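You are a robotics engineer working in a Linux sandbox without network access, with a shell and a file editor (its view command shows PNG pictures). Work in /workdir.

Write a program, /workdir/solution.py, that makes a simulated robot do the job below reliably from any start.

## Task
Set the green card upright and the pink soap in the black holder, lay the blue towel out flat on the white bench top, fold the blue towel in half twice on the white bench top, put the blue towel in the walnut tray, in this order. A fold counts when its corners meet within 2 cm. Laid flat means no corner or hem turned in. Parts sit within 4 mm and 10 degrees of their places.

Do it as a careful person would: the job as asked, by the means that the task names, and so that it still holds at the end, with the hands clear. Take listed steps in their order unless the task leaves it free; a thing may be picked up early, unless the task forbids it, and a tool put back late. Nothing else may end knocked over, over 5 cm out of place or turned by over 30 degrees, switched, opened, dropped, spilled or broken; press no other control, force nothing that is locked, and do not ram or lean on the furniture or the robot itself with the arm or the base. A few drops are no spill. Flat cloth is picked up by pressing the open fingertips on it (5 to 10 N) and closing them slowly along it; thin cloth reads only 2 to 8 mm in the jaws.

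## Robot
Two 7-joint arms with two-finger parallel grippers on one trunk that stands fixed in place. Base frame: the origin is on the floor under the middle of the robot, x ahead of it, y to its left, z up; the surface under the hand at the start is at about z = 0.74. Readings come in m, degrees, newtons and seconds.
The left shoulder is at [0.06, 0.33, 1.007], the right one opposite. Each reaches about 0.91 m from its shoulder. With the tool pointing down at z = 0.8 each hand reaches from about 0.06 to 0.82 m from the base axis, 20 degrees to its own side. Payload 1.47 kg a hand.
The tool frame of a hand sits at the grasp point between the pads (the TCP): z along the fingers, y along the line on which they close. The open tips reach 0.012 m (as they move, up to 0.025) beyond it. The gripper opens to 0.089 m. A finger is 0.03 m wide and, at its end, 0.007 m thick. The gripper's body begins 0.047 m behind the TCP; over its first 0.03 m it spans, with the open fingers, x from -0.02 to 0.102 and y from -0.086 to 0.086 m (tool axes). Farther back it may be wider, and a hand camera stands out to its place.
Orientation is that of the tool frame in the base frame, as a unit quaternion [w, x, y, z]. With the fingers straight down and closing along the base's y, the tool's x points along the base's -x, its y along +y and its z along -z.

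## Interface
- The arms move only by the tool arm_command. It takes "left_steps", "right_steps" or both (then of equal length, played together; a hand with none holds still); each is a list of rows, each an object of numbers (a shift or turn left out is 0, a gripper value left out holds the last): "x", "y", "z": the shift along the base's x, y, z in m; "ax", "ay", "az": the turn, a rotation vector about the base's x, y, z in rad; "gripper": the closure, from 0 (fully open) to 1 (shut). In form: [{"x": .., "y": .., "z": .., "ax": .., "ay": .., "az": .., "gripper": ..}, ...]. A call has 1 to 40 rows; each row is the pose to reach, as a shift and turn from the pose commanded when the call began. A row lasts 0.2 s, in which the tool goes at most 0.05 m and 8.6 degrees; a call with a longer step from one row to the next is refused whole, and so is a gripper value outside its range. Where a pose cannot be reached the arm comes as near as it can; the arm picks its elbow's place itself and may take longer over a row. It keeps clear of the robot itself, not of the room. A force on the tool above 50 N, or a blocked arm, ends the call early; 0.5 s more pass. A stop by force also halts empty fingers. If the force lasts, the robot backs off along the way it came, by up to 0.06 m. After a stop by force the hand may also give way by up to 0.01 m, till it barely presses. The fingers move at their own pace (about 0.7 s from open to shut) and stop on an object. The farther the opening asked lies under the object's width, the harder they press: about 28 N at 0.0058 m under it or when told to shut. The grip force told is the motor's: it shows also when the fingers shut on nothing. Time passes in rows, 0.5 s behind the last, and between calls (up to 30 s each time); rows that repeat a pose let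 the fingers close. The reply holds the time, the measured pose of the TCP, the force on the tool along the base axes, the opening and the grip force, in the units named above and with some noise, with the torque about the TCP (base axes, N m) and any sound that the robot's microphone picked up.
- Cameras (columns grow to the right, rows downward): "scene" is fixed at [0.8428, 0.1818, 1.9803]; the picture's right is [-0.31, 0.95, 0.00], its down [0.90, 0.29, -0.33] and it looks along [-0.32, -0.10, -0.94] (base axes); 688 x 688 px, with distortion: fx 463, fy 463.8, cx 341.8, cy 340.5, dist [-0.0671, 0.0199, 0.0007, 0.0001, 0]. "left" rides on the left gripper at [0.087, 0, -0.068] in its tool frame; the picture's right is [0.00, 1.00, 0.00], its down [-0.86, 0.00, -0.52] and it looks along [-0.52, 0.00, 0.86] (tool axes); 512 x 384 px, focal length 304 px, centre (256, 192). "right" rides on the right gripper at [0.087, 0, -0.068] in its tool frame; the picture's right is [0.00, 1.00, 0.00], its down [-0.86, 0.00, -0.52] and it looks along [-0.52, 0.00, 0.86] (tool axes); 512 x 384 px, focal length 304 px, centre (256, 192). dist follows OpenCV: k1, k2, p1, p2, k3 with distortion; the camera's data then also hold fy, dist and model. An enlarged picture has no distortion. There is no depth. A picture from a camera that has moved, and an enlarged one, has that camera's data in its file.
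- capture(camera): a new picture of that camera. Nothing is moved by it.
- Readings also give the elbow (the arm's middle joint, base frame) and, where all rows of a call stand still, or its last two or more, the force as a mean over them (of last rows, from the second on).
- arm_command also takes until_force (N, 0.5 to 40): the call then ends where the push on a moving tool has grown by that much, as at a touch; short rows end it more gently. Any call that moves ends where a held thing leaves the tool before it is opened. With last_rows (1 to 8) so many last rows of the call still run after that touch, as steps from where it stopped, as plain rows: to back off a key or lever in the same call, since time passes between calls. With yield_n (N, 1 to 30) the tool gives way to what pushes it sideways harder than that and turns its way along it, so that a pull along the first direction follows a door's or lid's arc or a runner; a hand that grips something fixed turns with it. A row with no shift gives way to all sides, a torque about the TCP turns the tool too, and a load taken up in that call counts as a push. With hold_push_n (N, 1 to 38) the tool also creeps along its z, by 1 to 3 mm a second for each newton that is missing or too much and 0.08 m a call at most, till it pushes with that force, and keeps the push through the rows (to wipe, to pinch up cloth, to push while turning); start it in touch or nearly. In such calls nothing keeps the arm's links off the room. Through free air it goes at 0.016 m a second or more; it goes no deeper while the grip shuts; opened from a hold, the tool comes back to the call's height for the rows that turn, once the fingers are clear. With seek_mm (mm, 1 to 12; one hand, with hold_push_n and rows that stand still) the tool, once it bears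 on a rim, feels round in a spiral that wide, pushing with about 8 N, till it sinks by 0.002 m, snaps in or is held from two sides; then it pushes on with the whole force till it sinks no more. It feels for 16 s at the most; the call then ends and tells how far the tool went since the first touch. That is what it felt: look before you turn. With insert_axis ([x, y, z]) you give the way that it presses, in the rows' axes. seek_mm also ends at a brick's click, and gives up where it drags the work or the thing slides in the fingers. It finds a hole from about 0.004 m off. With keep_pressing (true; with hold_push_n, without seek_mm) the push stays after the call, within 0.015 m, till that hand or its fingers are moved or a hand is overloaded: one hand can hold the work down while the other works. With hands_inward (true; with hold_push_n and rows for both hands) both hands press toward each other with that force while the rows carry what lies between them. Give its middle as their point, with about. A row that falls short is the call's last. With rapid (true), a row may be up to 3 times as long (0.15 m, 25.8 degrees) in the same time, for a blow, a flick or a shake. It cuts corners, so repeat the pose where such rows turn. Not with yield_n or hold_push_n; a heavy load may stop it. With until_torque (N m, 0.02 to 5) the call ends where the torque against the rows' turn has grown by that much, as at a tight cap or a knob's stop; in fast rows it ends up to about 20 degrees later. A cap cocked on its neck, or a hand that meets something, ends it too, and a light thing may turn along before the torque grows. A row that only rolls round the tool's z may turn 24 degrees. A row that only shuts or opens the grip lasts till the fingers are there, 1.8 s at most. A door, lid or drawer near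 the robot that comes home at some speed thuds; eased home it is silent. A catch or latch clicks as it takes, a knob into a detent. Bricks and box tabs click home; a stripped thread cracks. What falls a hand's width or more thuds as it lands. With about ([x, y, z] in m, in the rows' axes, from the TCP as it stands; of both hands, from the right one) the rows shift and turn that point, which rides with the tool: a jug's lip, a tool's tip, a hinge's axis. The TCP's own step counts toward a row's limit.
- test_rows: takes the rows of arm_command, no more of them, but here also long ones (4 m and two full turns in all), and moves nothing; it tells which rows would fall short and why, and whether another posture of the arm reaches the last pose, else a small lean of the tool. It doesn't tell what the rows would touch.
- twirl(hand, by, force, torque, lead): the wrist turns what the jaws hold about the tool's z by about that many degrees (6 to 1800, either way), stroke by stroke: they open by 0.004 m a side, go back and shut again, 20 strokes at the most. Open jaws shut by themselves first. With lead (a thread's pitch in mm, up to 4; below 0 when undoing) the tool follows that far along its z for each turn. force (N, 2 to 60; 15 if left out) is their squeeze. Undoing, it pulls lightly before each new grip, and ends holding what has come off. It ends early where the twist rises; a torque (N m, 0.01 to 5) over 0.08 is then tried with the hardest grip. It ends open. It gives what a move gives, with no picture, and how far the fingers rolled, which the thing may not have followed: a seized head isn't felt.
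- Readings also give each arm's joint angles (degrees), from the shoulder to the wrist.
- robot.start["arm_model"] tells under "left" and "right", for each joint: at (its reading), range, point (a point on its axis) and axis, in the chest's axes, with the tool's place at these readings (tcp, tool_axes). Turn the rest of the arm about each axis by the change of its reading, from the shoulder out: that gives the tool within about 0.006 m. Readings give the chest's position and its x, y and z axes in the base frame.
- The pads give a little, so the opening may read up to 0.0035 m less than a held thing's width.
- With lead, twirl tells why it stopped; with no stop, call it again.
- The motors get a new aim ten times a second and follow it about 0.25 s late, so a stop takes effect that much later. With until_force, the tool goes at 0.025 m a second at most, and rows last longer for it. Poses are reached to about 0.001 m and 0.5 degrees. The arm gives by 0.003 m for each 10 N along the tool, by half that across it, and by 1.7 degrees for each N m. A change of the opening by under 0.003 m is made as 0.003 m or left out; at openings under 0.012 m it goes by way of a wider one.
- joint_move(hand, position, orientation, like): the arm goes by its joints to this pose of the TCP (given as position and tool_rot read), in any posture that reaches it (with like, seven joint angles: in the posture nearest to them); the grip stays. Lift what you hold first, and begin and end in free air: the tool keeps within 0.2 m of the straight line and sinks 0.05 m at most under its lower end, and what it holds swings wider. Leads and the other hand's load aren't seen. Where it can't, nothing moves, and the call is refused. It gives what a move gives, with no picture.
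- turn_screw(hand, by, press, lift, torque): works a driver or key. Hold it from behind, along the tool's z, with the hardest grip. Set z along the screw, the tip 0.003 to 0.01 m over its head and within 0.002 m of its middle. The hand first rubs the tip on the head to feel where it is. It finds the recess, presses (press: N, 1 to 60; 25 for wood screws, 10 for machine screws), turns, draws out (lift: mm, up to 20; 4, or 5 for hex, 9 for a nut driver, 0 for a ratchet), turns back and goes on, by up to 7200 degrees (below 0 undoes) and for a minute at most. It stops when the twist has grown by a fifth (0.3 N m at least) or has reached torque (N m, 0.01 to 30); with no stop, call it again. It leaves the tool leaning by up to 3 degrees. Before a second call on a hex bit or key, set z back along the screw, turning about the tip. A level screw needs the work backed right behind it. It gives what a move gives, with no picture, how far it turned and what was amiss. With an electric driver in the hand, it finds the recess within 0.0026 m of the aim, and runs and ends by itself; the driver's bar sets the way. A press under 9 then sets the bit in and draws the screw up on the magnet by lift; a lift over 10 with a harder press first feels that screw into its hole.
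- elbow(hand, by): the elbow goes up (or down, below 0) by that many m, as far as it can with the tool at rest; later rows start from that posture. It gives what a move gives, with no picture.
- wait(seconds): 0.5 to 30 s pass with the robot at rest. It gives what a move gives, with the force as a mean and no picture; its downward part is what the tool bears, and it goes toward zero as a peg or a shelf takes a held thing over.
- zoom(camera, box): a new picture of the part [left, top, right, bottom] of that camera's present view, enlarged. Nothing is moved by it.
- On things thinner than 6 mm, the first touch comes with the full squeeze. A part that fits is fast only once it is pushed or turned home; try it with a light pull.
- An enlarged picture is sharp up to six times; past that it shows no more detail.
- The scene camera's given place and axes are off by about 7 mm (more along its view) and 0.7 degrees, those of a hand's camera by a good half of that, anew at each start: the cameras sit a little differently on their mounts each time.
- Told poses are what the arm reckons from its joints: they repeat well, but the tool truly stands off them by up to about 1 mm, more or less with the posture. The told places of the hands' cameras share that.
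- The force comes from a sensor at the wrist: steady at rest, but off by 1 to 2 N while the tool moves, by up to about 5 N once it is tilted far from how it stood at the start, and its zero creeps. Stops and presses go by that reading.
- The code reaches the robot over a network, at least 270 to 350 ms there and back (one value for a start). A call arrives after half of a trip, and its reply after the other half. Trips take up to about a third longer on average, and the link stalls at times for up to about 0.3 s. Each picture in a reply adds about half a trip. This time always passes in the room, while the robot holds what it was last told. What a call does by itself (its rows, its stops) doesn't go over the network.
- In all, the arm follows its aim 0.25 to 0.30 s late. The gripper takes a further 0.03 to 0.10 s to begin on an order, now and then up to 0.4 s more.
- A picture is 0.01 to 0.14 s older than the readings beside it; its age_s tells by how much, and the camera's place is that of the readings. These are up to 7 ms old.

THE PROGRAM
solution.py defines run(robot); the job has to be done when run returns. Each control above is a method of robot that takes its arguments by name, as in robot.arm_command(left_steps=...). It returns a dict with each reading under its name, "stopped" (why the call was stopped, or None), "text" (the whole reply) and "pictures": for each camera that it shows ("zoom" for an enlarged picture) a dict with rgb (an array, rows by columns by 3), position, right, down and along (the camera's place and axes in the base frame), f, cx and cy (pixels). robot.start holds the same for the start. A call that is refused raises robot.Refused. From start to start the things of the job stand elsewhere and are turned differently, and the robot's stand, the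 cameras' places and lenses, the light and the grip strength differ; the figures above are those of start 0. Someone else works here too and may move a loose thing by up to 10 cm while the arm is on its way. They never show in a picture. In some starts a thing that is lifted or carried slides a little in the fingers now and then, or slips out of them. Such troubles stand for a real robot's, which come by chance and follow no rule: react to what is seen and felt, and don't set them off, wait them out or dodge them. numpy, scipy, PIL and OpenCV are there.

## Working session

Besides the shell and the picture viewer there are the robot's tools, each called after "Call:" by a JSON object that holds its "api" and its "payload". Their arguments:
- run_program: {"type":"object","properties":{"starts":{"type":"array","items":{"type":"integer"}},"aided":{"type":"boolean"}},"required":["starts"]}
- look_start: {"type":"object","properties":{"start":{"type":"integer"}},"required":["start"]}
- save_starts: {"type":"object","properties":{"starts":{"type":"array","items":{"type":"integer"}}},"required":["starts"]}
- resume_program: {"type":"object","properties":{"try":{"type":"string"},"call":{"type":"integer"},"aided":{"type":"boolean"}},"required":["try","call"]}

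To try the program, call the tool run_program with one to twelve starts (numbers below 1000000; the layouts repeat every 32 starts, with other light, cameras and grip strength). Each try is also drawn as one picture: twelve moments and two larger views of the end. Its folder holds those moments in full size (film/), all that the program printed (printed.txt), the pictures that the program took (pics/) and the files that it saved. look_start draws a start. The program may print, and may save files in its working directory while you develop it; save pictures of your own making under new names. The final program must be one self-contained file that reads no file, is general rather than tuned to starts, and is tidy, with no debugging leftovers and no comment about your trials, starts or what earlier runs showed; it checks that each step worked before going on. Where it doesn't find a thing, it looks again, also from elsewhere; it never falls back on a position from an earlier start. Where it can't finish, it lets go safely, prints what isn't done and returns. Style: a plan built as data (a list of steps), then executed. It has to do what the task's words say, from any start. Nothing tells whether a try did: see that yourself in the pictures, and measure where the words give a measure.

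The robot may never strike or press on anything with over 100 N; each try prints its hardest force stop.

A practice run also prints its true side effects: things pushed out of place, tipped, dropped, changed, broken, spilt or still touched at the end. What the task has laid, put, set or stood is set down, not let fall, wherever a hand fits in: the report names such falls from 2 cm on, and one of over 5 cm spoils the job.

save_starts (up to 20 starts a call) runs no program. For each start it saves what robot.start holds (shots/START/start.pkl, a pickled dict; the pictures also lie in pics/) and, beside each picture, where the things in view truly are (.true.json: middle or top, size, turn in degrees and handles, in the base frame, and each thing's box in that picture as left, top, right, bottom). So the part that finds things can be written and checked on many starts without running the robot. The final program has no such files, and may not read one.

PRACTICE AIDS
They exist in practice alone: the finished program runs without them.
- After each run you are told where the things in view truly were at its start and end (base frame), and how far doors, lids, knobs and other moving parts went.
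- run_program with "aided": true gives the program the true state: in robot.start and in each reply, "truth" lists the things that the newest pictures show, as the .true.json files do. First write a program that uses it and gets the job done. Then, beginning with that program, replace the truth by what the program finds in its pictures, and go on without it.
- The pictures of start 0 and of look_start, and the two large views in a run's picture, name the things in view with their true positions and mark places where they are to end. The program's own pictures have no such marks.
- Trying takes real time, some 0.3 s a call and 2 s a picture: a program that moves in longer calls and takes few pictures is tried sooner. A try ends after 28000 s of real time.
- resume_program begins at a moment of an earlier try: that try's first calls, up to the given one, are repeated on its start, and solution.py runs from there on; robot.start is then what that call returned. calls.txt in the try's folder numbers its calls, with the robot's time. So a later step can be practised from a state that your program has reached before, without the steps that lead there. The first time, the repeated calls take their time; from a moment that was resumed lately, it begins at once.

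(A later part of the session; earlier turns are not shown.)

View /workdir/runs/130_start3/film.png

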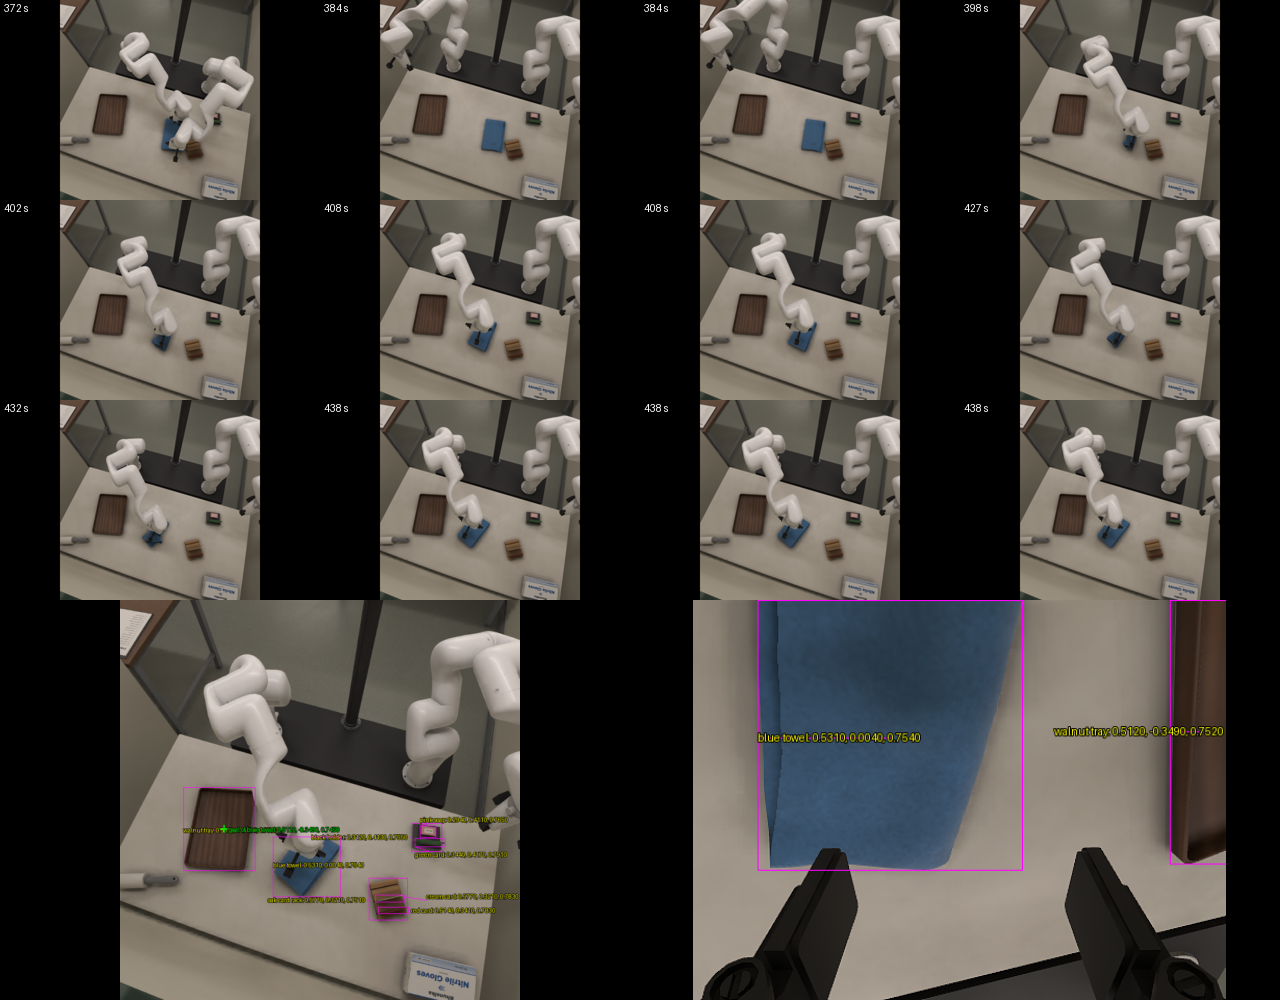

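```bash
cd /workdir && wc -l src/*.py && cat src/j_fold.py
```

```text
   157 src/a_base.py
   238 src/b_rig.py
   205 src/c_view.py
   211 src/d_shape.py
   122 src/e_outline.py
   192 src/f_station.py
   227 src/g_parts.py
   320 src/h_cloth.py
   190 src/i_flat.py
   249 src/j_fold.py
    65 src/k_plan.py
  2176 total


# ---------------------------------------------------------------- folding the towel and putting it away

class Folder:
    """Folds the near end of the flat towel onto the far end, then its right side onto its left, and puts it in the tray."""

    DRAG = 0.01               # how far a fold draws the lower layers towards the crease
    SPRING = (0.041, 0.058)   # how far an edge springs forward when it is let go, in the first and the second fold
    SKEW = 0.005              # the upper half is laid to the left by part of what the second crease takes up
    TILT = 14.0               # with this tilt one fingertip is on the bench and the other on the pile
    BITE = 0.08               # the opening at which the folded towel is taken
    FLOOR = 0.005             # the height of the tray's floor
    MEET = 0.018              # how far apart corners may look that meet
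    LIFT = [(0.04, 0.075, -10)]
    LAY = [(0.21, 0.075, -38), (0.1, 0.075, -38), (0.06, 0.045, -35), (0.047, 0.022, -10)]

    def __init__(self, cloth):
        self.cloth, self.rig, self.station, self.eyes = cloth, cloth.rig, cloth.station, cloth.eyes
        self.overhang = 0.0

    def arch(self, starts, ends, shares, leans):
        """Poses on the arches along which the hands turn cloth over; they come upright on the way, but for `leans`."""
        paths = {h: [] for h in starts}
        for (hand, start), share in product(starts.items(), shares):
            way = ends[hand] - start.position
            position = (start.position + way * (share + (1 - math.cos(math.pi * share)) / 2) / 2
                        + UP * 0.35 * np.linalg.norm(way) * math.sin(math.pi * share))
            lean = (1 - share) * start.lean + share * leans.get(hand, 0.0)
            paths[hand].append(self.cloth.passable(hand, start.but(position=position, lean=lean)))
        return paths

    def turn_over(self, bases, aim, z, leans):
        """Carries the held edge over to two corners and lets go where `aim` says. Returns the corners as seen on the way."""
        starts = {h: self.rig.pose(h) for h in HANDS}
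        self.rig.go(self.arch(starts, aim(bases), np.linspace(0.1, 0.7, 6), leans), 0.12)
        self.cloth.check_grips()
        seen = {h: self.cloth.close_look(h, corner, z, 0.05) for h, corner in bases.items()}
        if not any(seen.values()):
            raise Trouble("the towel's corners are not where they were")
        bases = {h: seen[h] or bases[h].moved(seen[other(h)].tip - bases[other(h)].tip) for h in HANDS}
        self.rig.go(self.arch(starts, aim(bases), (0.8, 0.9, 1.0), leans), 0.08)
        self.cloth.check_grips()
        dev_over(self, bases)  # DEV
        self.cloth.let_go(HANDS)
        return bases

    def pull(self, corners, way):
        """The shift by which the flat towel is drawn in by its near hem, so that the folds are in reach and have room."""
        room, (near_left, near_right, far_right, far_left) = Room(self.station), (corner.tip for corner in corners)
        space = partial(room.grid.read, room.space)
        cloth = np.linspace(np.linspace(near_left, near_right, 15), np.linspace(far_left, far_right, 15), 21)

        def cost(shift):
            moved, swept = cloth + shift, min(space(cloth + share * shift).min() for share in np.linspace(0.2, 1, 5))
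            far, reach = moved[-1, :, 0].max(), np.linalg.norm(moved[10, [-1, 0]] - list(room.shoulders.values()), axis=1)
            return (100 * (max(0.004 - swept, 0) + max(0.19 - moved[0, :, 0].min(), 0) + max(0.05 - room.bench.margin(moved[10]).min(), 0))
                    + 10 * max(0.045 - space(moved[10:, -1]).min(), 0) + 2 * max(0.03 - space(moved[10:, 0]).min(), 0)
                    + max(far - 0.605, 4 * (0.605 - far)) + 2 * max(reach.max() - 0.72, 0) + abs(shift @ across(way)))

        return min((back * (side * across(way) - way) for back in np.arange(0, 0.25, 0.01) for side in np.linspace(-0.24, 0.24, 13)), key=cost)

    def first_fold(self):
        near_left, near_right, far_right, far_left = corners = self.cloth.sheet(TOP + 0.005)[1]
        hem, way = unit(near_right.tip - near_left.tip), direction(self.cloth.yaw)
        self.cloth.take_corners({"left": near_left, "right": near_right}, {"left": hem, "right": -hem})
        span, pull = self.cloth.edge()[2], self.pull(corners, way)
        log('  pull', (pull @ way).round(3), (pull @ across(way)).round(3))  # DEV
        self.rig.go({h: [self.cloth.passable(h, self.rig.pose(h).but(at_height(pull * share, 0.0), z=TOP + 0.025))
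                         for share in (0.1, 0.55, 1.0)] for h in HANDS}, 0.15)

        def aim(bases):
            side = unit(bases["left"].tip - bases["right"].tip)
            centre = (bases["left"].tip + bases["right"].tip) / 2 + self.SPRING[0] * across(side) + self.SKEW * side
            side = direction(angle_of(side) + math.degrees(self.SKEW / 0.2))
            return {h: at_height(centre + SIDE[h] * span / 2 * side, TOP + 0.017) for h in HANDS}

        shift = pull - way * self.DRAG
        self.cloth.centre = self.cloth.centre + shift + way * LENGTH / 4
        self.turn_over({"left": far_left.moved(shift), "right": far_right.moved(shift)}, aim, TOP + 0.005, {})

    def side_pinches(self, near, far, lean, swing):
        """The two grips on the right side of the once folded towel.

        The far one takes both layers. The near one, by the crease, may be swung round and lean away from the other."""
        hem = unit(near.tip - far.tip)
        inward, line = across(-hem), direction(angle_of(-hem) + swing)
        return [Pinch(near.tip - 0.028 * hem + 0.019 * inward, line, tilt=lean * line, height=0.013, sweep=0.021 * across(line)),
                Pinch(far.tip + 0.022 * hem + 0.017 * inward, hem, tilt=self.TILT * inward, height=0.017, sweep=0.021 * inward)]

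    def share_out(self, near, far, way):
        """For the second fold: the near and the far hand, the near one's lean and swing, and which way round each is."""
        options = []
        for hands, lean, swing in product((HANDS, HANDS[::-1]), range(0, 33, 8), (0, -20, -40, 20)):
            pinches = dict(zip(hands, self.side_pinches(near, far, lean, swing)))
            costs, facings = zip(*(self.cloth.approach(h, pinch) for h, pinch in pinches.items()))
            starts = {h: self.cloth.pose_for(h, pinches[h], facing) for h, facing in zip(hands, facings)}
            paths = self.arch(starts, {h: start.position + at_height(0.21 * way, 0.04) for h, start in starts.items()},
                              (0.0, 0.5, 1.0), {hands[0]: pinches[hands[0]].tilt})
            stages = [dict(zip(hands, poses)) for poses in zip(*paths.values())]
            stages.append({h: self.rig.leaning(h, start.but(z=TOP + 0.13)) for h, start in starts.items()})
            cost = (sum(costs) + abs(swing) / 15 + sum(self.cloth.effort(h, path[-1]) for h, path in paths.items())
                    + 600 * max(0.035 - min(self.rig.gap(stage, False) for stage in stages), 0)
                    + 40 * max(-min(self.rig.gap(stage) for stage in stages), 0))
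            options.append((cost, hands, (lean, swing), dict(zip(hands, facings))))
        log('  second fold', min(options, key=lambda option: option[0]))  # DEV
        return min(options, key=lambda option: option[0])[1:]

    def second_fold(self):
        self.cloth.make_room(self.right_side(), 0.028)
        near_left, near_right, far_right, far_left = self.cloth.sheet(TOP + 0.01)[1]
        way = across(direction(self.cloth.yaw))
        (near, far), style, facings = self.share_out(near_right, far_right, way)
        self.cloth.hover(dict(zip((near, far), self.side_pinches(near_right, far_right, *style))), facings)
        closer = [self.cloth.close_look(h, corner, TOP + 0.008) for h, corner in ((near, near_right), (far, far_right))]
        if not closer[1]:
            raise Trouble("a corner of the towel is not where it was")
        closer[0] = closer[0] or near_right.moved(closer[1].tip - far_right.tip)
        pinches = dict(zip((near, far), self.side_pinches(*closer, *style)))
        self.cloth.pinch(pinches, facings)
        span = self.cloth.edge()[2]

        def aim(bases):
            hem = unit(bases[near].tip - bases[far].tip)
            place = bases[far].tip + 0.02 * hem + self.SPRING[1] * across(hem)
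            return {far: at_height(place, TOP + 0.06), near: at_height(place + span * hem, TOP + 0.06)}

        shift = way * self.DRAG / 2
        self.cloth.centre = self.cloth.centre + shift + way * WIDTH / 4
        bases = {near: near_left.moved(shift), far: far_left.moved(shift)}
        base = self.turn_over(bases, aim, TOP + 0.01, {near: pinches[near].tilt})[far]
        corner = far_left.moved(base.tip - far_left.tip)
        self.overhang = ((self.cloth.layers(far, corner, TOP + 0.015)[1] - base.tip) @ way).max()
        log('  overhang %.1f' % (self.overhang * 1000))  # DEV
        self.smooth(corner, 0.0)

    def smooth(self, corner, floor):
        """Walks the top layer out to the open corner with two fingertips, in strokes, till it follows no further."""
        along = direction(self.cloth.yaw)
        way, lags = across(along), [1.0, 1.0]

        def stroke(top):
            return Pinch(top - 0.027 * along - 0.034 * way, -along, 0.042, 4.0, height=floor + 0.018)

        _, facing, hand = min((*self.cloth.approach(h, stroke(corner.tip)), h) for h in HANDS)
        for _ in range(6):
            self.cloth.hover({hand: stroke(corner.tip - 0.01 * way)}, {hand: facing})
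            top, outer = self.cloth.layers(hand, corner, TOP + floor + 0.018)
            lags.append(((outer - top) @ way).max())
            if lags[-1] < 0.009 or lags[-1] > lags[-2 if lags[-1] < 0.012 else -3] - 0.003:
                break
            self.cloth.walk(hand, stroke(top), facing, min(lags[-1] - 0.003, 0.016) * way)
            corner = corner.moved(outer[1] - corner.tip)

    def spread(self, corner, z):
        """How far apart the layers' tips are at a corner."""
        tips = np.vstack(self.cloth.layers("scene", corner, z))
        return distance_matrix(tips, tips).max()

    def folded(self, sides, open_corners, z):
        """Whether the towel has its near, right, far and left side of these lengths, and its corners meet."""
        outline, corners = self.cloth.sheet(z)
        tips = np.array([corner.tip for corner in corners])
        lengths, filled = np.linalg.norm(tips - np.roll(tips, -1, 0), axis=1), outline.area / cv2.contourArea(tips.astype(np.float32))
        log('  sides', (lengths * 1000).round(1), 'filled %.3f yaw %.0f' % (filled, self.cloth.yaw), tips.mean(0).round(3))  # DEV
        dev_measure(self, tips)  # DEV
        log('  plain', outline.plain)  # DEV
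        return (np.all(np.abs(lengths - sides) < 0.02) and 0.94 < filled < 1.16 and outline.plain
                and all(self.spread(corners[index], z) < self.MEET for index in open_corners))

    def folded_once(self):
        """Whether the first fold is good, and leaves room for the fingers beside it."""
        if not self.folded((0.295, 0.215, 0.3, 0.215), (2, 3), TOP + 0.01):
            return False
        room = Room(self.station)
        return not self.cloth.tray_slid or room.grid.read(room.space, self.right_side()).min() > 0.018

    def right_side(self):
        _, near, far, _ = self.cloth.sheet(TOP + 0.01)[1]
        return np.linspace(near.tip, far.tip, 12)

    def folded_twice(self, floor=0.0):
        return self.folded((0.14, 0.217, 0.14, 0.217), (3,), TOP + floor + 0.018) and self.overhang < 0.014

    def crease_pinch(self, towel):
        """The grip on the middle of the second crease: one finger holds the pile down while the other pushes the crease up."""
        along, inward = towel.axes[:2, :2].T
        return Pinch(towel.origin[:2] + (self.BITE / 2 - 0.008) * inward, -along, self.BITE, 10.0,
                     self.TILT * inward, 0.015, (self.BITE - 0.02) / 2 * inward)

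    def bed(self, towel):
        """Where the middle of the crease is to lie in the tray."""
        tray = self.station.where(TRAY)
        return Frame.level(tray.origin, towel.yaw + wrap(tray.yaw - towel.yaw, 180)) @ Frame.level((0.0, -WIDTH / 4, 0.0), 0)

    def carrying(self, hand, facing, towel, stops):
        """Poses of the hand that holds the crease, each by its distance from the place of the crease, its height and its lean."""
        return [self.rig.leaning(hand, Pose(towel.outward((0.0, y, z)), towel.yaw + facing - 180, lean * towel.axes[:2, 1]),
                                 towel.axes[:2, 0]) for y, z, lean in stops]

    def take_crease(self):
        """Pinches all layers of the folded towel at its second crease. Returns the hand and where the crease lies."""
        _, near, far, _ = (corner.tip for corner in self.cloth.sheet(TOP + 0.015)[1])
        towel, options = Frame.level(at_height((near + far) / 2, TOP), angle_of(far - near)), []
        for hand in HANDS:
            cost, facing = self.cloth.approach(hand, self.crease_pinch(towel))
            path = self.carrying(hand, facing, towel, self.LIFT) + self.carrying(hand, facing, self.bed(towel), self.LAY)
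            options.append((cost + sum(self.cloth.effort(hand, pose) for pose in path) + 3 * (hand == "left"), hand, facing))
        log('  carrier', options)  # DEV
        _, hand, facing = min(options)
        self.cloth.hover({hand: self.crease_pinch(towel)}, {hand: facing})
        outline = Outline(self.eyes.look(hand), towel.origin, 0.08, TOP + 0.015)
        edge = towel.inward(np.insert(outline.border[outline.known], 2, TOP, axis=1))
        edge = edge[(np.abs(edge[:, 0]) < 0.04) & (np.abs(edge[:, 1]) < 0.025), 1]
        if len(edge) < 8:
            raise Trouble("the towel's crease is not where it was")
        towel.origin += np.median(edge) * towel.axes[:, 1]
        self.cloth.pinch({hand: self.crease_pinch(towel)}, {hand: facing})
        if self.rig.opening(hand) < 0.012:
            self.spread_crease(hand, towel)
            raise Trouble("the fingers hold only some of the layers")
        return hand, towel

    def spread_crease(self, hand, towel):
        """Lets go of the crease the way it was taken."""
        pose, travel = self.rig.pose(hand), self.BITE - 0.02
        self.rig.play({hand: [pose.but(-towel.axes[:, 1] * share * travel / 2, opening=0.02 + share * travel)
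                              for share in (0.25, 0.5, 0.75, 1.0)]})
        self.cloth.let_go([hand], self.BITE)

    def put_away(self):
        """Lays the folded towel in the tray, crease first; the fingers lean so that the hanging layers do not shift."""
        hand, towel = self.take_crease()
        path = partial(self.carrying, hand, self.cloth.holding[hand])
        self.rig.go({hand: path(towel, self.LIFT) + path(self.bed(towel), self.LAY[:1])}, 0.12)
        self.cloth.check_grips()
        self.station.look_again(TRAY)
        self.rig.go({hand: path(self.bed(towel), self.LAY)}, 0.08)
        self.cloth.check_grips()
        self.cloth.centre, self.cloth.yaw = self.station.where(TRAY).origin[:2], self.bed(towel).yaw
        self.spread_crease(hand, self.bed(towel))
        self.smooth(self.cloth.sheet(TOP + 0.02)[1][3], self.FLOOR)

    def in_tray(self):
        self.station.look_again(TRAY)
        border = np.insert(self.cloth.look(TOP + 0.02).border, 2, TOP, axis=1)
        over = (np.abs(self.station.where(TRAY).inward(border)) - TRAY.size / 2)[:, :2].max()
        log('  over the rim', round(over * 1000, 1))  # DEV
        return over < -0.004 and self.folded_twice(self.FLOOR)
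```

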